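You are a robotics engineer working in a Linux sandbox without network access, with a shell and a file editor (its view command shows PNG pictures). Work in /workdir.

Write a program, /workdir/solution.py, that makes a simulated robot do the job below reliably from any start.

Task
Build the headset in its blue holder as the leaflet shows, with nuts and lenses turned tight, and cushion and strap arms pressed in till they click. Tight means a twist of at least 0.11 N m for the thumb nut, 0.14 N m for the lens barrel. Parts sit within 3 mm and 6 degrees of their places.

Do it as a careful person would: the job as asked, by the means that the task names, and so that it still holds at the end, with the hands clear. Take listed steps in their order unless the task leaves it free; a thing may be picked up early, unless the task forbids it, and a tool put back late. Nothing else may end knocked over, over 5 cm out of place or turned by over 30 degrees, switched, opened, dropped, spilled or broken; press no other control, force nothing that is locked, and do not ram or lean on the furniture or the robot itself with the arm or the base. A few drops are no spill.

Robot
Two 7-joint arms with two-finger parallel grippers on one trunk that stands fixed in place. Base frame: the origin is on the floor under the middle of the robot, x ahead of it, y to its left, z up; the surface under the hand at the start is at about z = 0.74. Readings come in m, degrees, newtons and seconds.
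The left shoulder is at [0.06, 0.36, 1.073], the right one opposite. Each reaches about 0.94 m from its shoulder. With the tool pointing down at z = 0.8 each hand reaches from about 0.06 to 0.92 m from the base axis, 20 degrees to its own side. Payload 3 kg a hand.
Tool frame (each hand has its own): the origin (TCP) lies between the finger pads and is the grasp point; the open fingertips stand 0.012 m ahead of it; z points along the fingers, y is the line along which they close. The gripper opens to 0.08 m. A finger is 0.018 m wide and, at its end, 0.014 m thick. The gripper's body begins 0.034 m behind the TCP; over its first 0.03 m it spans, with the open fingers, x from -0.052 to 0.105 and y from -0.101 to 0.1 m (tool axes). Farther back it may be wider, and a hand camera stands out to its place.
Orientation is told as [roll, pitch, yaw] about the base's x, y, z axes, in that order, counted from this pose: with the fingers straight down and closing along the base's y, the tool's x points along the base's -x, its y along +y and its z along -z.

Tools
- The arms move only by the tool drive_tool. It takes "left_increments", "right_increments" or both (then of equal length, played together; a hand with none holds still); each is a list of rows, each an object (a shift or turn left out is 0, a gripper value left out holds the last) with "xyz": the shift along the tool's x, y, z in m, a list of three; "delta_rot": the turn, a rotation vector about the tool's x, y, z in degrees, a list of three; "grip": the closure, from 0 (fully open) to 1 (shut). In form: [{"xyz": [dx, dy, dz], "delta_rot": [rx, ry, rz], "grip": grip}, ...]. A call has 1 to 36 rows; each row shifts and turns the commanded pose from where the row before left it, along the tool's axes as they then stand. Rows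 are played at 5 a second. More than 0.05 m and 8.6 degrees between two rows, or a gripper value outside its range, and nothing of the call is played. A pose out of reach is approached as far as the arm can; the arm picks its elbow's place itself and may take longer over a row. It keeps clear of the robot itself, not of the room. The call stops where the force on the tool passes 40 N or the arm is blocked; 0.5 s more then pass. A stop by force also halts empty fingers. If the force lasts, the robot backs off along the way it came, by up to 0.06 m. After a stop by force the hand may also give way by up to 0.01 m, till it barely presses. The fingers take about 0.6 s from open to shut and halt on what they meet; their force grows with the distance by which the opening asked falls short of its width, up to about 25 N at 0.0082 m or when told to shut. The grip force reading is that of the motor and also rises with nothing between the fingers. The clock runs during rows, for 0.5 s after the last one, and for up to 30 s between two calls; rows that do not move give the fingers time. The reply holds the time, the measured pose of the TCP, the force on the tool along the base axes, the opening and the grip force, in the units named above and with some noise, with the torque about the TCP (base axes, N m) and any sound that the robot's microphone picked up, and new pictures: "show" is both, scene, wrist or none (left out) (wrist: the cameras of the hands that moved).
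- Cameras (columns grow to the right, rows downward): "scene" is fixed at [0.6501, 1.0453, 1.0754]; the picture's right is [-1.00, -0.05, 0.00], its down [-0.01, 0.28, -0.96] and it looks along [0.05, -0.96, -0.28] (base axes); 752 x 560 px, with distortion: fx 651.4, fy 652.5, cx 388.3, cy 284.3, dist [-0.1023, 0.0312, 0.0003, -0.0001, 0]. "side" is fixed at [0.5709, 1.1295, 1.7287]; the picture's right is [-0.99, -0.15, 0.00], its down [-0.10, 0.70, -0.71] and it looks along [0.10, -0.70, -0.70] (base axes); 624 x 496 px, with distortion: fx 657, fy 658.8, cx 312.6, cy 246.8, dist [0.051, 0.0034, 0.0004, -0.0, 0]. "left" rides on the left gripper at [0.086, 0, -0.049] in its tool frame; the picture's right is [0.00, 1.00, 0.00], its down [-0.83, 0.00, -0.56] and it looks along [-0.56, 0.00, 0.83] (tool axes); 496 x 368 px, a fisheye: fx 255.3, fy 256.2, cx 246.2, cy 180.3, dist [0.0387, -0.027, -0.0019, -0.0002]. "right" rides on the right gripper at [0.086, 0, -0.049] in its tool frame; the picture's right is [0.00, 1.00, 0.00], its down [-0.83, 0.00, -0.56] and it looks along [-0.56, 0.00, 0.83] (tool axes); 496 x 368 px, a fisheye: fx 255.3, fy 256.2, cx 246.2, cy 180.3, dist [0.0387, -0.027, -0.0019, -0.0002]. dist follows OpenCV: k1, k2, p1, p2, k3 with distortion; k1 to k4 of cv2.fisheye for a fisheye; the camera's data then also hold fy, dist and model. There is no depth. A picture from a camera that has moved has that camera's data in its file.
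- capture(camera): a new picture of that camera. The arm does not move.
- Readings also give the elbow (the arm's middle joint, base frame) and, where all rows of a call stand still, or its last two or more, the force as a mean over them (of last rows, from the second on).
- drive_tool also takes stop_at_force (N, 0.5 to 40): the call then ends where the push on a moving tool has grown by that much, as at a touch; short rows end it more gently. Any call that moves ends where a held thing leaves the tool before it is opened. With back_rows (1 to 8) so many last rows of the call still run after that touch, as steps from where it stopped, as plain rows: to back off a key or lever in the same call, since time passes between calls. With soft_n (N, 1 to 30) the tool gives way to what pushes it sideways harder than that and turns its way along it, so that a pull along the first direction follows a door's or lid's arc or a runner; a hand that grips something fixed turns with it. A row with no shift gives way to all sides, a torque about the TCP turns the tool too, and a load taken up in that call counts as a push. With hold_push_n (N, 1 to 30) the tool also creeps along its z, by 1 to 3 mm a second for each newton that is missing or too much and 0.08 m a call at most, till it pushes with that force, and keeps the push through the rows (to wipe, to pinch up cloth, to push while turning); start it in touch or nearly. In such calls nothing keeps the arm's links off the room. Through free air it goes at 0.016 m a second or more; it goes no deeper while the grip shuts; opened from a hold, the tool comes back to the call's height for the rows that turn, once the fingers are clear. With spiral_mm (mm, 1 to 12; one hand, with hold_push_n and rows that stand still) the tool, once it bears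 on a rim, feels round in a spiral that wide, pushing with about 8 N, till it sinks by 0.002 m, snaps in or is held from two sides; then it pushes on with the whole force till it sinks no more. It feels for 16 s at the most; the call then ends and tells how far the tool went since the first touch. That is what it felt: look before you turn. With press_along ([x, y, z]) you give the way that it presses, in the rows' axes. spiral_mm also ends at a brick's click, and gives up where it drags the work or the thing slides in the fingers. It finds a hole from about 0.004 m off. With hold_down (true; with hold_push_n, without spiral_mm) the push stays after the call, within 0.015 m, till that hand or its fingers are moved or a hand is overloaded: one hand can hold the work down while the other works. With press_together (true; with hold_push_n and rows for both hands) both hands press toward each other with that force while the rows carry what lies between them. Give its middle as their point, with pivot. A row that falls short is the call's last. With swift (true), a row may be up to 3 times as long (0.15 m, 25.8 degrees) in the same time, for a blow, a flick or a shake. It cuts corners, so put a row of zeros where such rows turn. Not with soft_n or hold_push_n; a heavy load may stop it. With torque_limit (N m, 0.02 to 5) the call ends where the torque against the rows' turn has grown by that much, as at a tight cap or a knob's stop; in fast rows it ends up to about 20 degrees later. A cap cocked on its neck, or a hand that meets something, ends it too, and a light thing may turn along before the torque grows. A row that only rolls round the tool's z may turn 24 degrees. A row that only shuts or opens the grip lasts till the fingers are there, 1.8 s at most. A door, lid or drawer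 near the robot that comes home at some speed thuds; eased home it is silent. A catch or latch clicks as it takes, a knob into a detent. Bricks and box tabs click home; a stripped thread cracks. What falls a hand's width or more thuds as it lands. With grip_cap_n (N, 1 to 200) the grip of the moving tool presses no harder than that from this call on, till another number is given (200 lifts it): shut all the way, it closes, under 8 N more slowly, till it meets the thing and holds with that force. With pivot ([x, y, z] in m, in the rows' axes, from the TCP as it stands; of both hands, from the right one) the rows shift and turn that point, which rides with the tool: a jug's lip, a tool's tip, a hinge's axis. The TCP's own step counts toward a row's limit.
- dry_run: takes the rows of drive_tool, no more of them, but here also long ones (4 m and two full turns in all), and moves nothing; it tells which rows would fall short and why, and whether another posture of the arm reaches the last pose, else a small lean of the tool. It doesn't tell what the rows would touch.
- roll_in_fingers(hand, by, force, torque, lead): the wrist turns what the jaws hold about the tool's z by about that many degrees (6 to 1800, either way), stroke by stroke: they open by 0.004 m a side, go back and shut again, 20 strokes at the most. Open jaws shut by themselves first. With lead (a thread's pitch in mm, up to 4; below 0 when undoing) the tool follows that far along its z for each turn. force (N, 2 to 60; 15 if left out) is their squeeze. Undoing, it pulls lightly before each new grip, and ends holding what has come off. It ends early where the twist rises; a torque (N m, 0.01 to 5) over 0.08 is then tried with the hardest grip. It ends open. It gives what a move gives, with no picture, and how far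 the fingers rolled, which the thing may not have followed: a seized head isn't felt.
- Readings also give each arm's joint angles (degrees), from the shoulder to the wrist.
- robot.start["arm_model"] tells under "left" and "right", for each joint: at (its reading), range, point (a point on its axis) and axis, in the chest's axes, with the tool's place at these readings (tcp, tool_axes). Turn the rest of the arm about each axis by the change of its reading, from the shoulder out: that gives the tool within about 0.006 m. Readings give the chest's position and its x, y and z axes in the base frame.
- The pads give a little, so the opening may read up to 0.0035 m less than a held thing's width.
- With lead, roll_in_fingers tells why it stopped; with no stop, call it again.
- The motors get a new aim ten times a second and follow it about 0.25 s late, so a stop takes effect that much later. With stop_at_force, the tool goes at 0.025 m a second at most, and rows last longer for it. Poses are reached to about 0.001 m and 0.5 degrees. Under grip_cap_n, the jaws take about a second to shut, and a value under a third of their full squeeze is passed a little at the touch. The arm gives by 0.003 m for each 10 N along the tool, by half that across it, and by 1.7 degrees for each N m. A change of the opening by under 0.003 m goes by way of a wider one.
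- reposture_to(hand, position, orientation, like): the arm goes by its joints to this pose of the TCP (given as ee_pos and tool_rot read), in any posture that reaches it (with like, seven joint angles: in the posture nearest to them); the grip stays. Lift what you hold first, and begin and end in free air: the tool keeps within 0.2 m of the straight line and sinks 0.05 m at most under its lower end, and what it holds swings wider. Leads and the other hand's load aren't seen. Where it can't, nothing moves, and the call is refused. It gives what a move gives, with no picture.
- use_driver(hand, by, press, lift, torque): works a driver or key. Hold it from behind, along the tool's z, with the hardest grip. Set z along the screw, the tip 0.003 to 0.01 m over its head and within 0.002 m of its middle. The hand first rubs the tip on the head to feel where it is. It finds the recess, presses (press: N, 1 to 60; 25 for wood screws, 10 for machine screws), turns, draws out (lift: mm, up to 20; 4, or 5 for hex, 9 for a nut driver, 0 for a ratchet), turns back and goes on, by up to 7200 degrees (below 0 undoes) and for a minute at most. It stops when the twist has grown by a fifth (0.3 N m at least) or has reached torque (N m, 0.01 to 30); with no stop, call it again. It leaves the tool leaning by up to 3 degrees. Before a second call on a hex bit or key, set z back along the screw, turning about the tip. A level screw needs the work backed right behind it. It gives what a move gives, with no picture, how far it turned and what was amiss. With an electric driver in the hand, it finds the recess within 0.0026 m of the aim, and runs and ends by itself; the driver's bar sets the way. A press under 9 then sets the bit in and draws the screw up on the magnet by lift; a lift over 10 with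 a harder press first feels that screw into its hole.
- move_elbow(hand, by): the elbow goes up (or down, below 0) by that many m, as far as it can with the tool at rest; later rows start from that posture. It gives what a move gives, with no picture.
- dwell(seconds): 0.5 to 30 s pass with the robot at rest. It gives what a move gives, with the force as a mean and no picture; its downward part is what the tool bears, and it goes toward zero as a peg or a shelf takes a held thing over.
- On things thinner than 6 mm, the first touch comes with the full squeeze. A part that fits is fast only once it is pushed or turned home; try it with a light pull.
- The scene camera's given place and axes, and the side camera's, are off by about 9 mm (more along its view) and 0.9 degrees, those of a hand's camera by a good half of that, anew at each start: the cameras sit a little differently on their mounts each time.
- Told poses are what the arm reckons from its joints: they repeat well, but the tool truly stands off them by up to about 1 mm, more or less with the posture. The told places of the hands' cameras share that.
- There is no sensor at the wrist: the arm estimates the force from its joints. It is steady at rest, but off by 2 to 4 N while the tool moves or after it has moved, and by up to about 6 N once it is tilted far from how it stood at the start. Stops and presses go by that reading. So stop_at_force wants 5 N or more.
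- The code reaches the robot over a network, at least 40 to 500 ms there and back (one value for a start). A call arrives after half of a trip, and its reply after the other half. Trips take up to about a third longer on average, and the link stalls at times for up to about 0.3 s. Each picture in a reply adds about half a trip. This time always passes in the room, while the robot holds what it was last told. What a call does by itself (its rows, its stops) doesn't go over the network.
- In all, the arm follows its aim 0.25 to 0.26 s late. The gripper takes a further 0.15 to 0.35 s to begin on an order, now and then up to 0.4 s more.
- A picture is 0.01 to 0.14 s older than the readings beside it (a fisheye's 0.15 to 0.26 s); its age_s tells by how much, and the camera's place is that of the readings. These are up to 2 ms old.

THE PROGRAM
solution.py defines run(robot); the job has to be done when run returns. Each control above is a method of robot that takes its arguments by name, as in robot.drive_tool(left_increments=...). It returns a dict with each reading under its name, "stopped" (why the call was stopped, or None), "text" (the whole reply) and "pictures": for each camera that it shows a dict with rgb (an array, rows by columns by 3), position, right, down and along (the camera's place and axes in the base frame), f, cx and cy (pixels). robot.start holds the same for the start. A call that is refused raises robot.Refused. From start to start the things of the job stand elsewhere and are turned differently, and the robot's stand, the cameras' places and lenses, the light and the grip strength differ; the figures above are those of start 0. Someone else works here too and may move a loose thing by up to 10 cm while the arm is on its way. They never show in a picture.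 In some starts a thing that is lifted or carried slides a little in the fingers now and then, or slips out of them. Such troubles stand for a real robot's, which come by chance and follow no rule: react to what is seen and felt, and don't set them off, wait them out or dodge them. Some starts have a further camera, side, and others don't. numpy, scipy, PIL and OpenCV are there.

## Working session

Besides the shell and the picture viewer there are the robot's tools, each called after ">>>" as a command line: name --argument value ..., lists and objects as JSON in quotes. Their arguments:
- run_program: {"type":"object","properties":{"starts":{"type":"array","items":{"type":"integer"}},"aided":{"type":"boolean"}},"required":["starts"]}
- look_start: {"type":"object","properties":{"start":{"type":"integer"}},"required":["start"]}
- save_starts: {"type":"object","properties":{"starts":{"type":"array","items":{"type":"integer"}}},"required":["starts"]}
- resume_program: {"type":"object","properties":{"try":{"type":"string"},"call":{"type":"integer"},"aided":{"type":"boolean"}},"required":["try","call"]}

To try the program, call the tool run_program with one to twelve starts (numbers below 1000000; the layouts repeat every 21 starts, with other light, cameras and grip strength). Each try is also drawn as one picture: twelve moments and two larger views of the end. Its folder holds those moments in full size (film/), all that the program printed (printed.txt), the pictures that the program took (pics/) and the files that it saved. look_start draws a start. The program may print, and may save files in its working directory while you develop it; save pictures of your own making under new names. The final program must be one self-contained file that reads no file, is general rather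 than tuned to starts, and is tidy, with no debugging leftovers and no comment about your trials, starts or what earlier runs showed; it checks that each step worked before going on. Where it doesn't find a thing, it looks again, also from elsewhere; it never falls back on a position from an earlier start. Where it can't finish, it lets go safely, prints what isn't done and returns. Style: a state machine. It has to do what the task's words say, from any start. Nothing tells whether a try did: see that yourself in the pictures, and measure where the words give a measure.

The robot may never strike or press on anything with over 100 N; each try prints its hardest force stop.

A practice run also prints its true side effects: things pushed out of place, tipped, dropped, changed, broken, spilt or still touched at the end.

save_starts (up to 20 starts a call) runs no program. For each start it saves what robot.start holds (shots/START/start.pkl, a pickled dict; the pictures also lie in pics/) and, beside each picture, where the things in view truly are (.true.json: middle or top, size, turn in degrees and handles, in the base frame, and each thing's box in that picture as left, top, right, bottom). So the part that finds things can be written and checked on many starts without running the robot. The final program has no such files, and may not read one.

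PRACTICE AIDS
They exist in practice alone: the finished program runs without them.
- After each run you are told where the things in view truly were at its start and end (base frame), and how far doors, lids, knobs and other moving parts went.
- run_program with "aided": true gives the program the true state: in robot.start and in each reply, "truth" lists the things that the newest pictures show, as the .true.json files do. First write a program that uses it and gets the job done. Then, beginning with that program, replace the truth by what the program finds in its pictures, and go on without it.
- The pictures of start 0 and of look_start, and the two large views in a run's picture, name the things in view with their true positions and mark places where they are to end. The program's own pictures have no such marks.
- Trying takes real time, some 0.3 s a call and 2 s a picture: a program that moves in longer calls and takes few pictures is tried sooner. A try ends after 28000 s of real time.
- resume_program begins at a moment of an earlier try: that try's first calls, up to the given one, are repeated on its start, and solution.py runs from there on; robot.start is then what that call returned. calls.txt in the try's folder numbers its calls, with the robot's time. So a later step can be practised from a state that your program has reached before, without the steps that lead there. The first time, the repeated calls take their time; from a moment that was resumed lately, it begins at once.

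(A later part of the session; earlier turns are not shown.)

>>> run_program --starts '[1,7,16]' --aided true

```text
start 1: the program ran to its end; ended at 215 s after 108 calls; force stops 0; side effects: none; picture: runs/026_start1/film.png
truly, at the start (base frame, m): main board middle [0.717, 0.372, 0.746], turned -66.0 degrees; flat battery middle [0.565, 0.305, 0.745], turned 118.0 degrees; cooling fan middle [0.622, 0.211, 0.745], turned -137.0 degrees; screen carrier middle [0.92, 0.334, 0.749], turned -49.0 degrees; visor housing middle [0.901, -0.353, 0.757], turned -21.0 degrees; camera module middle [0.64, 0.082, 0.748], turned -16.0 degrees; eye screen middle [0.697, 0.147, 0.745], turned -150.0 degrees; camera module middle [0.551, 0.122, 0.748], turned 113.0 degrees; eye screen middle [0.606, 0.437, 0.745], turned -121.0 degrees; thumb nut middle [0.58, -0.139, 0.748], turned -136.0 degrees; lens barrel middle [0.641, -0.179, 0.751], turned -176.0 degrees; strap arm middle [0.572, 0.028, 0.745], turned 66.0 degrees; thumb nut middle [0.55, -0.327, 0.748], turned -102.0 degrees; lens barrel middle [0.559, -0.474, 0.751], turned 34.0 degrees; strap arm middle [0.671, -0.013, 0.745], turned -87.0 degrees; face cushion middle [0.692, -0.369, 0.767], turned -79.0 degrees
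truly, at the end (base frame, m): main board middle [0.767, -0.002, 0.762], turned -90.0 degrees; flat battery middle [0.767, 0.037, 0.763], turned 90.0 degrees; cooling fan middle [0.767, -0.04, 0.763], turned -90.0 degrees; screen carrier middle [0.92, 0.334, 0.749], turned -49.0 degrees; visor housing middle [0.901, -0.353, 0.757], turned -21.0 degrees; camera module middle [0.727, -0.048, 0.76], turned 0.0 degrees; eye screen middle [0.697, 0.147, 0.745], turned -150.0 degrees; camera module middle [0.727, 0.045, 0.76], turned 90.0 degrees; eye screen middle [0.606, 0.437, 0.745], turned -121.0 degrees; thumb nut middle [0.58, -0.139, 0.748], turned -136.0 degrees; lens barrel middle [0.641, -0.179, 0.751], turned -176.0 degrees; strap arm middle [0.572, 0.028, 0.745], turned 66.0 degrees; thumb nut middle [0.55, -0.327, 0.748], turned -102.0 degrees; lens barrel middle [0.559, -0.474, 0.751], turned 34.0 degrees; strap arm middle [0.671, -0.013, 0.745], turned -87.0 degrees; face cushion middle [0.692, -0.369, 0.767], turned -79.0 degrees
STUCK no hand can take the screen carrier
done ['battery'] calls 108 real 173

start 7: the program ran to its end; ended at 1220 s after 440 calls; force stops 0; side effects: none; picture: runs/026_start7/film.png
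truly, at the start (base frame, m): main board middle [0.716, 0.271, 0.746], turned -86.0 degrees; flat battery middle [0.827, 0.194, 0.745], turned -45.0 degrees; cooling fan middle [0.609, 0.513, 0.745], turned 127.0 degrees; screen carrier middle [0.798, 0.367, 0.749], turned -87.0 degrees; visor housing middle [0.91, -0.32, 0.757], turned 26.0 degrees; camera module middle [0.671, 0.463, 0.748], turned -144.0 degrees; eye screen middle [0.632, 0.172, 0.745], turned 148.0 degrees; camera module middle [0.675, 0.423, 0.748], turned 161.0 degrees; eye screen middle [0.616, 0.434, 0.745], turned 21.0 degrees; thumb nut middle [0.705, -0.348, 0.748], turned 143.0 degrees; lens barrel middle [0.884, -0.035, 0.751], turned 168.0 degrees; strap arm middle [0.567, 0.165, 0.745], turned 89.0 degrees; thumb nut middle [0.872, -0.107, 0.748], turned 121.0 degrees; lens barrel middle [0.581, -0.439, 0.751], turned -134.0 degrees; strap arm middle [0.615, 0.054, 0.745], turned -87.0 degrees; face cushion middle [0.636, -0.193, 0.767], turned -65.0 degrees
truly, at the end (base frame, m): main board middle [0.765, 0.05, 0.762], turned -90.0 degrees; flat battery middle [0.764, 0.09, 0.763], turned -90.0 degrees; cooling fan middle [0.765, 0.011, 0.763], turned 1.0 degrees; screen carrier middle [0.765, 0.05, 0.767], turned -90.0 degrees; visor housing middle [0.759, 0.05, 0.779], turned -90.0 degrees; camera module middle [0.725, 0.098, 0.76], turned 90.0 degrees; eye screen middle [0.766, 0.082, 0.778], turned 91.0 degrees; camera module middle [0.725, 0.003, 0.76], turned 1.0 degrees; eye screen middle [0.766, 0.019, 0.778], turned 0.0 degrees; thumb nut middle [0.759, 0.123, 0.796], turned -76.0 degrees; lens barrel middle [0.884, -0.035, 0.751], turned 168.0 degrees; strap arm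 middle [0.567, 0.165, 0.745], turned 89.0 degrees; thumb nut middle [0.759, -0.023, 0.796], turned 150.0 degrees; lens barrel middle [0.533, -0.201, 0.751], turned -134.0 degrees; strap arm middle [0.608, 0.001, 0.745], turned 150.0 degrees; face cushion middle [0.636, -0.193, 0.767], turned -65.0 degrees
STUCK no hand can take the lens barrel
done ['right thumb nut'] calls 440 real 910

start 16: the program ran to its end; ended at 493 s after 262 calls; force stops 0; side effects: hs nut0 is still touched; picture: runs/026_start16/film.png
truly, at the start (base frame, m): main board middle [0.741, 0.399, 0.746], turned -90.0 degrees; flat battery middle [0.873, 0.508, 0.745], turned 179.0 degrees; cooling fan middle [0.606, 0.397, 0.745], turned -67.0 degrees; screen carrier middle [0.941, 0.415, 0.749], turned 180.0 degrees; visor housing middle [0.823, -0.232, 0.757], turned -88.0 degrees; camera module middle [0.564, 0.267, 0.748], turned 96.0 degrees; eye screen middle [0.804, 0.59, 0.745], turned -135.0 degrees; camera module middle [0.59, 0.318, 0.748], turned 97.0 degrees; eye screen middle [0.654, 0.495, 0.745], turned 69.0 degrees; thumb nut middle [0.581, -0.076, 0.748], turned 164.0 degrees; lens barrel middle [0.591, 0.03, 0.751], turned 37.0 degrees; strap arm middle [0.584, 0.148, 0.745], turned 97.0 degrees; thumb nut middle [0.66, 0.025, 0.748], turned 146.0 degrees; lens barrel middle [0.584, -0.227, 0.751], turned 78.0 degrees; strap arm middle [0.658, 0.113, 0.745], turned -91.0 degrees; face cushion middle [0.699, -0.16, 0.767], turned -94.0 degrees
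truly, at the end (base frame, m): main board middle [0.767, 0.15, 0.762], turned -90.0 degrees; flat battery middle [0.767, 0.19, 0.763], turned 91.0 degrees; cooling fan middle [0.767, 0.111, 0.763], turned -90.0 degrees; screen carrier middle [0.767, 0.15, 0.767], turned -90.0 degrees; visor housing middle [0.761, 0.15, 0.781], turned -90.0 degrees; camera module middle [0.727, 0.197, 0.76], turned 90.0 degrees; eye screen middle [0.769, 0.182, 0.778], turned -90.0 degrees; camera module middle [0.727, 0.103, 0.76], turned -180.0 degrees; eye screen middle [0.769, 0.118, 0.778], turned 0.0 degrees; thumb nut middle [0.762, 0.218, 0.81], turned 68.0 degrees; lens barrel middle [0.591, 0.03, 0.751], turned 37.0 degrees; strap arm middle [0.584, 0.148, 0.745], turned 97.0 degrees; thumb nut middle [0.66, 0.025, 0.748], turned 146.0 degrees; lens barrel middle [0.584, -0.227, 0.751], turned 78.0 degrees; strap arm middle [0.569, -0.139, 0.745], turned 151.0 degrees; face cushion middle [0.699, -0.16, 0.767], turned -94.0 degrees
STUCK jam
done ['visor housing'] calls 262 real 406
```

```bash
cd /workdir; ls runs | tail -4; cat > dev/lg.sh <<'P'
#!/bin/bash
# lg.sh RUN[_startN] [from-pattern] [width]
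r=${1%%_*}; s=${1#$r}
grep -v "^CHOOSE\|^CARRY\|^PICK" /workdir/runs/$(printf %03d $((10#$r)))${s:-_*}/log.txt | sed -n "/${2:-.}/,\$p" | cut -c1-${3:-170}
P
grep -h "^APPROACH\|DROPPED\|STUCK\|^SEARCH" runs/026_start7/log.txt | cut -c1-140; dev/lg.sh 26_start16 "APPROACH.*housing" 190 | head -90
```

```text
025_start5
026_start1
026_start16
026_start7
APPROACH @32 left camera module <- lens barrel right tilt 40 stage cost 5.0 open 63 [883.1 -36.1 -0.0]
APPROACH @37 left camera module <- strap arm left tilt 0 stage cost 0.8 open 38.5 [614.1 54.5 -86.8]
APPROACH @48 left camera module <- camera module left tilt 30 final cost 1.1 open 30 [671.6 462.4 33.8]
APPROACH @62 right camera module <- camera module left tilt 30 final cost 1.1 open 30 [674.1 423.0 77.1]
APPROACH @78 main board <- main board left tilt 10 final cost 0.4 open 30 [715.2 271.2 -86.2]
APPROACH @95 fan <- fan left tilt 0 final cost 2.8 open 54 [608.9 512.8 37.0]
APPROACH @110 battery <- battery left tilt 20 stage cost 1.9 open 62 [826.1 193.2 135.4]
APPROACH @120 battery <- battery left tilt 0 final cost 1.8 open 50 [710.1 219.8 179.9]
APPROACH @134 screen carrier <- screen carrier left tilt 0 final cost 0.9 open 70 [798.0 367.2 -87.1]
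APPROACH @148 left eye screen <- eye screen left tilt 10 final cost 1.5 open 58 [631.9 171.1 57.9]
APPROACH @162 right eye screen <- eye screen left tilt -10 final cost 2.1 open 58 [615.6 433.6 20.7]
APPROACH @176 visor housing <- visor housing right tilt 0 stage cost 4.0 open 32 [908.0 -321.4 26.1]
APPROACH @187 visor housing <- visor housing right tilt 20 final cost 1.0 open 39 [789.8 -240.1 -90.3]
APPROACH @201 left thumb nut <- thumb nut right tilt 0 stage cost 0.0 open 30 [703.3 -349.7 -0.0]
APPROACH @211 left thumb nut <- thumb nut left tilt 0 final cost 0.0 open 30 [529.8 -120.0 59.8]
APPROACH @220 left thumb nut <- thumb nut left tilt 0 final cost 0.0 open 30 [530.0 -118.6 59.8]
APPROACH @228 left thumb nut <- thumb nut left tilt 0 final cost 0.0 open 30 [530.0 -118.2 59.8]
APPROACH @236 left thumb nut <- thumb nut left tilt 0 final cost 0.0 open 30 [529.7 -118.3 59.8]
APPROACH @244 left thumb nut <- thumb nut left tilt 0 final cost 0.0 open 30 [529.9 -118.0 59.8]
APPROACH @252 left thumb nut <- thumb nut left tilt 0 final cost 0.0 open 30 [529.8 -118.1 59.8]
APPROACH @260 left thumb nut <- thumb nut left tilt 0 final cost 0.0 open 30 [529.3 -118.4 59.8]
APPROACH @268 left thumb nut <- thumb nut left tilt 0 final cost 0.0 open 30 [529.6 -118.5 59.8]
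APPROACH @276 left thumb nut <- thumb nut left tilt 0 final cost 0.0 open 30 [529.6 -118.5 59.8]
APPROACH @284 left thumb nut <- thumb nut left tilt 0 final cost 0.0 open 30 [529.4 -119.0 59.8]
APPROACH @292 left thumb nut <- thumb nut left tilt 0 final cost 0.0 open 30 [528.6 -119.5 59.8]
APPROACH @300 left thumb nut <- thumb nut left tilt 0 final cost 0.0 open 30 [528.5 -119.4 59.8]
APPROACH @308 left thumb nut <- thumb nut left tilt 0 final cost 0.0 open 30 [528.7 -120.0 59.8]
APPROACH @316 left thumb nut <- thumb nut left tilt 0 final cost 0.0 open 30 [528.3 -120.5 59.8]
APPROACH @324 left thumb nut <- thumb nut left tilt 0 final cost 0.0 open 30 [528.1 -120.8 59.8]
APPROACH @332 left thumb nut <- thumb nut left tilt 0 final cost 0.0 open 30 [528.2 -121.1 59.8]
APPROACH @359 right thumb nut <- thumb nut right tilt 30 stage cost 1.0 open 30 [869.7 -107.3 0.0]
APPROACH @370 right thumb nut <- thumb nut right tilt 0 final cost 0.3 open 30 [730.1 -180.0 -59.8]
APPROACH @403 left lens barrel <- lens barrel right tilt 0 stage cost 0.7 open 63 [580.3 -440.3 0.0]
APPROACH @413 left lens barrel <- lens barrel left tilt 0 final cost 0.0 open 63 [531.5 -201.4 0.4]
SEARCH @418
APPROACH @431 left lens barrel <- lens barrel left tilt 0 final cost 0.0 open 63 [532.2 -201.8 -0.0]
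APPROACH @436 left lens barrel <- lens barrel left tilt 0 final cost 0.0 open 63 [532.9 -201.4 -0.0]
STUCK no hand can take the lens barrel
APPROACH @173 visor housing <- visor housing right tilt 40 final cost 3.3 open 39 [822.8 -232.5 -87.7]
  #174 347s L 18r  [399.2 469.6 1010.7] [-0.2 0.0 0.0] w48.8 F [0.0 -0.3 0.2] Tz 0.02 q7 -15 
  #175 354s R 32r  [827.8 -231.1 821.6] [-0.2 39.9 -178.0] w39.3 F [1.5 0.7 -0.4] Tz -0.05 q7 -135 
      TRUE visor housing [0.823, -0.232, 0.757] yaw -88.0 tilt 0 [0.74, 0.774]
     fit p176 visor housing sup 0.52 n536 [-1.00 0.88 -0.30 0.00 -0.00 -0.08]
  #177 355s R 3r  [828.3 -230.6 798.4] [-0.2 39.9 -178.0] w39.3 F [1.6 1.6 -1.8] Tz -0.03 q7 -133 
  #178 357s R 7r saf=8.0 [828.5 -231.1 777.4] [-0.2 39.9 -178.0] w39.3 F [3.4 0.3 -0.9] Tz 0.16 q7 -132 
  #179 359s R 2r  [828.8 -231.0 777.9] [-0.2 40.0 -177.5] w23.8 F [2.7 -0.5 0.2] Tz 0.14 q7 -133 
      TRUE visor housing [0.825, -0.232, 0.757] yaw -87.0 tilt 0 [0.74, 0.774]
     fit p180 visor housing sup 0.44 n457 [0.22 1.06 -0.09 -0.01 -0.00 0.18]
  #181 364s R 21r  [764.9 149.4 830.5] pg[-0.26 -0.39 31.51 0.09 -0.00 0.18] w23.6 F [2.6 2.7 -2.2] Tz -0.04 q7 -116 
INSERT @181
      TRUE visor housing [0.761, 0.149, 0.81] yaw -90.0 tilt 0 [0.793, 0.827]
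     fit p182 visor housing sup 0.52 n458 [-0.05 -0.08 -0.57 -0.15 0.00 0.10]
     fit p182 visor housing sup 0.58 n458 [-0.01 -0.13 -1.01 -0.15 0.09 0.12]
     fit p182 cover sup 0.36 n81 [-0.86 0.66 0.38 -0.00 -0.00 -0.07]
  #183 365s R 2r  [766.0 150.2 823.8] pg[-0.47 0.03 23.80 0.08 0.15 -0.03] w23.6 F [2.2 0.2 -2.9] Tz 0.19 q7 -115 
  #184 368s R 14r saf=8.0 [766.2 149.9 811.7] pg[-0.44 0.30 11.69 0.18 0.53 -0.11] w23.0 F [2.1 1.8 1.2] Tz -0.05 q7 -115 STOP 10 force
  #185 373s R 20r saf=24.0 [765.4 149.8 809.1] pg[0.36 -0.83 9.14 -0.32 -0.47 0.06] w23.0 F [1.1 0.8 -0.4] Tz 0.02 q7 -116 
  #186 374s R 2r  [765.8 150.0 809.5] pg[0.22 -0.44 9.54 -0.32 -0.54 0.09] w23.0 F [-0.8 0.3 -2.2] Tz 0.01 q7 -116 
  #187 376s R 7r saf=8.0 [765.7 150.1 803.8] pg[-0.04 -0.27 3.81 0.08 -0.31 0.19] w22.6 F [3.5 0.4 1.3] Tz -0.03 q7 -115 STOP 7 force
      TRUE visor housing [0.761, 0.15, 0.781] yaw -90.0 tilt 1 [0.762, 0.801]
     fit p188 visor housing sup 0.36 n453 [0.21 -0.11 0.02 -0.20 -0.04 -0.10]
     fit p188 visor housing sup 0.52 n453 [0.03 -0.17 -2.22 -1.22 -0.20 0.03]
     fit p188 cover sup 0.42 n50 [-0.71 -0.60 0.22 0.00 -0.00 -0.06]
  #189 378s R 2r  [765.7 150.1 803.8] [0.5 40.0 180.0] w29.6 F [3.6 0.3 0.4] Tz -0.01 q7 -115 
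INSPECT @189
  #190 379s R 4r  [765.8 149.6 843.3] [0.5 40.0 180.0] w29.6 F [2.3 1.9 -0.9] Tz -0.14 q7 -116 
      TRUE visor housing [0.761, 0.15, 0.781] yaw -90.0 tilt 1 [0.762, 0.801]
     fit p191 cover sup 0.41 n46 [-0.08 -0.00 0.02 0.00 0.00 0.04]
     fit p191 visor housing sup 0.40 n529 [-0.15 0.31 0.21 -0.07 -0.05 0.14]
     fit p191 visor housing sup 0.57 n530 [-0.13 0.30 1.98 0.09 1.15 0.20]
APPROACH @191 left thumb nut <- thumb nut left tilt 0 final cost 0.0 open 30 [580.7 -75.7 -0.0]
  #192 388s R 32r  [399.8 -469.7 1010.9] [-0.3 0.1 -0.1] w29.6 F [0.2 2.0 -2.8] Tz -0.02 q7 2 
  #193 394s L 23r  [580.0 -76.7 807.4] [-0.1 0.1 -0.1] w29.8 F [0.4 1.0 1.3] Tz 0.05 q7 49 
      TRUE thumb nut [0.581, -0.076, 0.748] yaw 164.0 tilt 0 [0.74, 0.757]
     fit p194 thumb nut sup 0.73 n72 [0.61 0.05 -0.03 -0.00 0.00 0.00]
  #195 395s L 3r  [581.0 -76.7 784.0] [-0.1 0.1 -0.1] w29.8 F [1.4 0.2 0.4] Tz 0.17 q7 49 
  #196 397s L 7r saf=8.0 [581.0 -75.9 761.7] [-0.1 0.1 -0.1] w29.8 F [1.0 0.3 1.3] Tz 0.17 q7 50 
  #197 398s L 2r  [581.0 -75.9 761.7] [-0.1 0.1 -0.1] w14.3 F [1.0 0.7 1.5] Tz 0.23 q7 50 
      TRUE thumb nut [0.581, -0.076, 0.749] yaw 160.0 tilt 0 [0.74, 0.757]
     fit p198 thumb nut sup 0.79 n47 [-0.50 -0.14 -0.04 -0.00 -0.00 -0.00]
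  #199 403s L 19r  [760.4 223.9 835.3] pg[-0.73 -1.48 26.06 0.40 -0.00 0.54] w14.3 F [0.9 -0.8 1.2] Tz 0.01 q7 -64 
INSERT @199
      TRUE thumb nut [0.761, 0.224, 0.822] yaw 70.0 tilt 0 [0.814, 0.831]
     fit p200 thumb nut sup 0.72 n46 [-0.01 0.05 -0.04 0.00 0.01 -0.00]
     fit p200 thumb nut sup 0.71 n48 [0.10 0.04 -0.12 -0.00 -0.01 0.00]
     fit p200 visor housing sup 0.32 n362 [3.29 0.08 0.62 0.00 0.04 -0.16]
  #201 404s L 2r  [760.6 220.0 827.9] pg[-0.09 -1.54 18.62 0.20 -0.09 0.30] w14.3 F [2.4 -1.2 1.2] Tz 0.08 q7 -64 
  #202 406s L 11r saf=8.0 [760.9 220.3 823.7] pg[-0.39 -1.29 14.42 0.10 -0.09 0.30] w14.3 F [0.6 -0.4 1.3] Tz 0.09 q7 -64 STOP 5 force
  #203 411s L 20r saf=24.0 [763.3 219.0 823.4] pg[0.72 1.17 14.12 0.21 0.31 -0.20] w14.3 F [1.8 1.1 4.2] Tz -0.11 q7 -65 
  #204 412s L 2r  [762.2 219.8 823.5] pg[-0.10 -0.02 14.22 0.01 0.41 -0.20] w14.3 F [1.8 0.6 1.0] Tz -0.03 q7 -65 
  #205 413s L 10r saf=8.0 [762.5 219.7 823.3] pg[-0.01 0.29 14.02 0.01 0.41 -0.20] w14.3 F [1.9 1.2 -0.5] Tz 0.01 q7 -65 STOP 4 force
      TRUE thumb nut [0.762, 0.22, 0.81] yaw 68.0 tilt 3 [0.801, 0.819]
     fit p206 thumb nut sup 0.68 n47 [0.09 0.03 0.11 0.01 0.00 -0.00]
     fit p206 thumb nut sup 0.69 n49 [0.16 0.02 0.10 0.02 0.49 -0.00]
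     fit p206 visor housing sup 0.27 n344 [0.56 0.00 0.36 0.00 0.01 -0.07]
  #207 415s L 3r  [761.9 219.9 829.7] pg[0.08 -0.25 20.53 0.11 -0.09 -0.20] w14.3 F [1.8 0.4 0.7] Tz -0.07 q7 -65 
INSERT @207
      TRUE thumb nut [0.762, 0.22, 0.817] yaw 68.0 tilt 2 [0.808, 0.826]
     fit p208 thumb nut sup 0.69 n47 [0.03 0.01 0.01 0.01 -0.00 0.00]
     fit p208 thumb nut sup 0.69 n47 [0.15 0.00 -0.07 0.01 0.04 0.00]
     fit p208 visor housing sup 0.28 n348 [0.70 0.04 0.19 0.00 0.02 -0.03]
  #209 416s L 2r  [762.0 219.9 826.6] pg[0.12 -0.10 17.43 0.22 -0.09 0.30] w14.3 F [1.4 0.6 0.7] Tz 0.09 q7 -64 
  #210 418s L 11r saf=8.0 [762.0 220.2 823.3] pg[-0.18 -0.14 14.13 0.12 -0.09 0.30] w14.3 F [0.8 -1.3 1.8] Tz 0.23 q7 -64 STOP 5 force
  #211 422s L 20r saf=24.0 [763.1 219.0 823.1] pg[1.08 0.82 13.93 -0.28 -0.29 -0.20] w14.3 F [-1.2 -1.5 5.7] Tz -0.04 q7 -65 
  #212 423s L 2r  [762.9 220.1 823.4] pg[-0.02 0.57 14.23 -0.38 -0.29 -0.20] w14.3 F [0.2 -1.8 1.0] Tz 0.12 q7 -65 
  #213 425s L 10r saf=8.0 [762.8 220.2 823.5] pg[-0.16 0.54 14.33 -0.18 -0.19 -0.20] w14.3 F [0.3 -0.5 0.9] Tz 0.00 q7 -65 STOP 4 force
      TRUE thumb nut [0.763, 0.22, 0.81] yaw 68.0 tilt 2 [0.801, 0.819]
     fit p214 thumb nut sup 0.67 n47 [0.02 0.01 -0.01 0.00 0.01 0.00]
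     fit p214 thumb nut sup 0.69 n47 [0.12 0.01 -0.04 0.00 0.43 0.00]
     fit p214 visor housing sup 0.29 n340 [1.17 -0.12 0.13 0.00 0.02 0.00]
  #215 426s L 3r  [761.4 220.0 829.6] pg[0.08 -0.85 20.42 -0.18 -0.19 -0.20] w14.3 F [-0.4 1.2 -1.0] Tz -0.24 q7 -65 
INSERT @215
      TRUE thumb nut [0.762, 0.22, 0.817] yaw 68.0 tilt 2 [0.808, 0.826]
     fit p216 thumb nut sup 0.70 n47 [0.02 -0.00 -0.02 0.01 0.00 0.00]
     fit p216 thumb nut sup 0.70 n47 [0.18 -0.01 -0.13 0.02 0.03 0.00]
     fit p216 visor housing sup 0.30 n345 [0.55 -0.33 0.19 0.00 0.02 -0.09]
  #217 427s L 2r  [762.0 219.4 826.1] pg[0.14 0.02 16.91 -0.07 -0.18 -0.11] w14.3 F [0.9 1.6 0.3] Tz 0.20 q7 -65 
  #218 429s L 11r saf=8.0 [762.1 219.5 823.1] pg[-0.00 0.27 13.91 0.33 -0.08 -0.11] w14.3 F [-0.6 0.8 1.1] Tz 0.03 q7 -65 STOP 5 force
  #219 434s L 20r saf=24.0 [762.8 218.6 823.2] pg[0.77 0.83 14.01 -0.07 0.22 0.49] w14.3 F [1.0 -0.2 5.1] Tz 0.02 q7 -64 
  #220 435s L 2r  [761.7 219.7 823.1] pg[-0.35 -0.40 13.91 -0.37 0.32 0.49] w14.3 F [1.5 -0.6 -0.1] Tz -0.03 q7 -64 
  #221 436s L 10r saf=8.0 [762.0 219.5 823.0] pg[-0.15 -0.10 13.81 -0.37 0.32 0.39] w14.3 F [1.5 -1.0 -0.1] Tz -0.03 q7 -65 STOP 4 force
      TRUE thumb nut [0.762, 0.219, 0.81] yaw 68.0 tilt 3 [0.801, 0.819]
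     fit p222 thumb nut sup 0.66 n46 [0.05 -0.00 0.05 0.01 0.02 0.00]
     fit p222 thumb nut sup 0.68 n47 [0.14 -0.01 0.03 0.03 0.67 -0.00]
     fit p222 visor housing sup 0.30 n346 [0.17 0.23 0.29 0.00 -0.00 -0.01]
  #223 438s L 3r  [761.4 219.6 830.2] pg[-0.05 -0.47 21.06 0.24 -0.06 -0.01] w14.3 F [0.5 0.6 -1.0] Tz -0.14 q7 -65 
INSERT @223
      TRUE thumb nut [0.761, 0.22, 0.817] yaw 68.0 tilt 3 [0.808, 0.826]
```

```bash
cd /workdir; ls; wc -l src/*; cat src/00_head.py src/10_geometry.py src/20_shape.py
```

```text
dev
pics
runs
shots
solution.py
src
start0
v
   11 src/00_head.py
   92 src/10_geometry.py
  138 src/20_shape.py
  208 src/30_models.py
  106 src/35_parts.py
  281 src/40_vision.py
  198 src/50_arm.py
  193 src/60_planning.py
  435 src/70_job.py
 1662 total
import collections
import functools
import itertools
import math

import cv2
import numpy as np
from scipy import ndimage, optimize, special
from scipy.spatial.transform import Rotation
from scipy.stats import qmc

# ---------------------------------------------------------------- geometry

def placed(x=0.0, y=0.0, z=0.0, yaw=0.0):
    """An upright pose."""
    c, s = math.cos(math.radians(yaw)), math.sin(math.radians(yaw))
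    return np.array([[c, -s, 0, x], [s, c, 0, y], [0, 0, 1, z], [0, 0, 0, 1.0]])


def frame(axes, origin):
    pose = np.eye(4)
    pose[:3, :3], pose[:3, 3] = axes, origin
    return pose


def turn(vector):
    """The rotation matrix of a rotation vector in degrees."""
    return cv2.Rodrigues(np.radians(np.asarray(vector, float)))[0]


def turn_of(axes):
    return Rotation.from_matrix(axes[:3, :3]).as_rotvec(degrees=True)


def motion(six):
    """A pose from a shift and a rotation vector."""
    return frame(turn(six[3:]), six[:3])


def six_of(pose):
    return np.r_[pose[:3, 3], turn_of(pose)]


def inverse(pose):
    return np.linalg.inv(pose)


def apply(pose, points):
    return np.asarray(points, float) @ pose[:3, :3].T + pose[:3, 3]


def shifted(pose, shift):
    return frame(pose[:3, :3], pose[:3, 3] + shift)


def raised(pose, height):
    return shifted(pose, [0, 0, height])


def levelled(pose, z):
    return placed(*pose[:2, 3], z, yaw_of(pose))


def yaw_of(pose):
    return math.degrees(math.atan2(pose[1, 0] - pose[0, 1], pose[0, 0] + pose[1, 1]))


def tilt_of(pose):
    return math.degrees(math.acos(min(1.0, max(-1.0, pose[2, 2]))))


def wrap(angle, period=360.0):
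    return (angle + period / 2) % period - period / 2


def unit(vector):
    return vector / np.maximum(np.linalg.norm(vector, axis=-1, keepdims=True), 1e-9)


def distance(a, b):
    return float(np.linalg.norm(a[:3, 3] - b[:3, 3]))


def rectangle(u, v, length, width):
    return np.array([[1, -1], [1, 1], [-1, 1], [-1, -1]]) * [length / 2, width / 2] + [u, v]


def circle(u, v, radius, sides=24):
    angles = np.arange(sides) * 2 * np.pi / sides
    return np.c_[u + radius * np.cos(angles), v + radius * np.sin(angles)]


def mirrored(half):
    """A closed outline from its right half, given from front to back."""
    half = np.array(half, float)
    return np.r_[half, half[::-1] * [-1, 1]]


def inset(outline, by):
    along = unit(np.roll(outline, -1, 0) - outline)
    inward = np.c_[-along[:, 1], along[:, 0]]
    both = inward + np.roll(inward, 1, 0)
    return outline + by * both / np.sum(both * inward, 1, keepdims=True)
# ---------------------------------------------------------------- models of things

UP, NOWHERE = (0, 0, 1), (0, 0, 0)


class Shape:
    """A rigid thing in its own frame: upright prisms, and the edges a camera sees of them.

    An edge's sign is 1 where the thing's side of it is the brighter, -1 where it is the
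    darker and 0 where that depends on the light.
    """

    BORDER = 40.0

    def __init__(self, spacing, period=360, cell=0.5):
        """spacing lies between edge samples; after a turn by the period (0: any) it is the same."""
        self.spacing, self.period, self.cell = spacing, period, cell
        self.samples, self.prisms, self.swatches = [], [], {}
        self.lines = 0

    def line(self, a, b, sign=0, weight=1.0, seen=NOWHERE, unseen=NOWHERE, bulge=0.0):
        """A straight edge that counts while one face looks toward the camera and another away.

        With a bulge it is the right-hand outline of a rod of that radius.
        """
        a, b = np.array(a, float), np.array(b, float)
        length = np.linalg.norm(b - a)
        margin = 1.0 if length > 9 else 0.0
        count = max(1, round((length - 2 * margin) / self.spacing)) if weight else 0
        for s in margin + (np.arange(count) + 0.5) / max(count, 1) * (length - 2 * margin):
            self.samples.append([*(a + (b - a) * s / length), *((b - a) / length), sign, weight,
                                 *seen, *unseen, bulge, self.lines])
        self.lines += 1

    def mark(self, outline, z, sign=0, weight=1.0):
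        """A level outline, with the thing on the left of its way."""
        for a, b in zip(outline, np.roll(outline, -1, 0)):
            self.line([*a, z], [*b, z], sign, weight, UP)

    def walls(self, outline, low, high, sign=0, top=1.0, crease=0.5, sides=0.5, foot=0.5):
        """The edges of upright walls, weighted by kind; a crease is a top edge over a wall in view."""
        ends = np.roll(outline, -1, 0)
        along = unit(ends - outline)
        outward = np.c_[along[:, 1], -along[:, 0], np.zeros(len(along))]
        for a, b, before, face in zip(outline, ends, np.roll(outward, 1, 0), outward):
            self.line([*a, high], [*b, high], sign, top, UP, face)
            self.line([*a, high], [*b, high], 1, crease, UP, -face)
            self.line([*a, low], [*b, low], sign if sign < 0 else 0, foot, face)
            self.line([*a, low], [*a, high], sign if sign < 0 else 0, sides, before, face)
            self.line([*a, high], [*a, low], sign if sign < 0 else 0, sides, face, before)

    def prism(self, outline, low, high, holes=(), **edges):
        """A solid with the edges of its outer walls."""
        self.bulk(outline, low, high, holes)
        self.walls(outline, low, high, **edges)

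    def bulk(self, outline, low, high, holes=()):
        """A solid that hides and obstructs."""
        self.prisms.append((low, high, outline, holes))

    def swatch(self, colour, points, z):
        """Places where the thing shows a known colour."""
        self.swatches.setdefault(colour, []).extend((u, v, z) for u, v in points)

    def finish(self):
        table = np.array(self.samples)
        self.points, self.tangents = table[:, :3], table[:, 3:6]
        self.signs, self.weights = table[:, 6], table[:, 7]
        self.faces = table[:, 8:14].reshape(-1, 2, 3)
        self.bulges = table[:, 14:15]
        self.ids = table[:, 15].astype(int)
        corners = np.concatenate([outline for _, _, outline, _ in self.prisms])
        self.height = max(high for _, high, _, _ in self.prisms)
        self.radius = float(np.linalg.norm(corners, axis=1).max())
        self.origin = corners.min(0) - self.BORDER
        bottom = min(low for low, _, _, _ in self.prisms)
        self.box = np.array([[*corners.min(0), bottom], [*corners.max(0), self.height]]) + [[-self.BORDER], [self.BORDER]]
        size = np.ceil((corners.max(0) + self.BORDER - self.origin) / self.cell).astype(int)
        layers = {}
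        for low, high, outline, holes in self.prisms:
            mask = np.zeros(4 * size[::-1], np.uint8)
            for ring, value in [(outline, 255)] + [(hole, 0) for hole in holes]:
                cells = np.round((ring - self.origin) / self.cell * 4 - 0.5).astype(np.int32)
                cv2.fillPoly(mask, [cells], value)
            mask = cv2.resize(mask, tuple(size), interpolation=cv2.INTER_AREA) > 160
            layers[low, high] = layers.get((low, high), False) | mask
        self.layers = []
        for (low, high), mask in layers.items():
            outside, inside = ndimage.distance_transform_edt(~mask), ndimage.distance_transform_edt(mask)
            field = np.where(mask, 0.5 - inside, outside - 0.5) * self.cell
            self.layers.append((low, high, field.astype(np.float32).T))
        return self

    def clearance(self, points):
        """How far points in the thing's frame are from it; negative inside, BORDER at most."""
        size = self.layers[0][2].shape
        cells = np.floor((points[..., :2] - self.origin) / self.cell).astype(int)
        i, j = np.clip(cells[..., 0], 0, size[0] - 1), np.clip(cells[..., 1], 0, size[1] - 1)
        least = np.full(points.shape[:-1], self.BORDER)
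        for low, high, field in self.layers:
            across = field[i, j]
            over = np.maximum(points[..., 2] - high, low - points[..., 2])
            gap = np.hypot(np.maximum(across, 0), np.maximum(over, 0))
            least = np.minimum(least, gap + np.minimum(np.maximum(across, over), 0))
        return least

    def hides(self, points, eye):
        """Which points, in the thing's frame, it hides from the eye."""
        way = unit(eye - points)
        hidden = np.zeros(len(points), bool)
        nearest = np.clip(-np.sum(points * way, 1), 0, None)
        near = np.linalg.norm(points + way * nearest[:, None], axis=1) < self.radius + self.height
        index = np.flatnonzero(near)
        reach = np.linalg.norm(eye - points[index], axis=1)
        gone = np.full(len(index), 1.0)
        for _ in range(40):
            if not len(index):
                break
            gap = self.clearance(points[index] + way[index] * gone[:, None])
            hidden[index[gap < -0.3]] = True
            gone = gone + np.maximum(gap, 1.0)
            going = (gap >= -0.3) & (gone < reach)
            index, gone, reach = index[going], gone[going], reach[going]
        return hidden


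def grid(u, v, length, width, columns, rows):
    us = np.linspace(-length / 2, length / 2, columns) if columns > 1 else [0]
    vs = np.linspace(-width / 2, width / 2, rows) if rows > 1 else [0]
    return [(u + a, v + b) for a in us for b in vs]


def around(outline, count):
    """Points spread evenly along a closed outline."""
    ring = np.r_[outline, outline[:1]]
    run = np.r_[0, np.cumsum(np.linalg.norm(np.diff(ring, axis=0), axis=1))]
    at = (np.arange(count) + 0.5) / count * run[-1]
    return np.c_[np.interp(at, run, ring[:, 0]), np.interp(at, run, ring[:, 1])]
```

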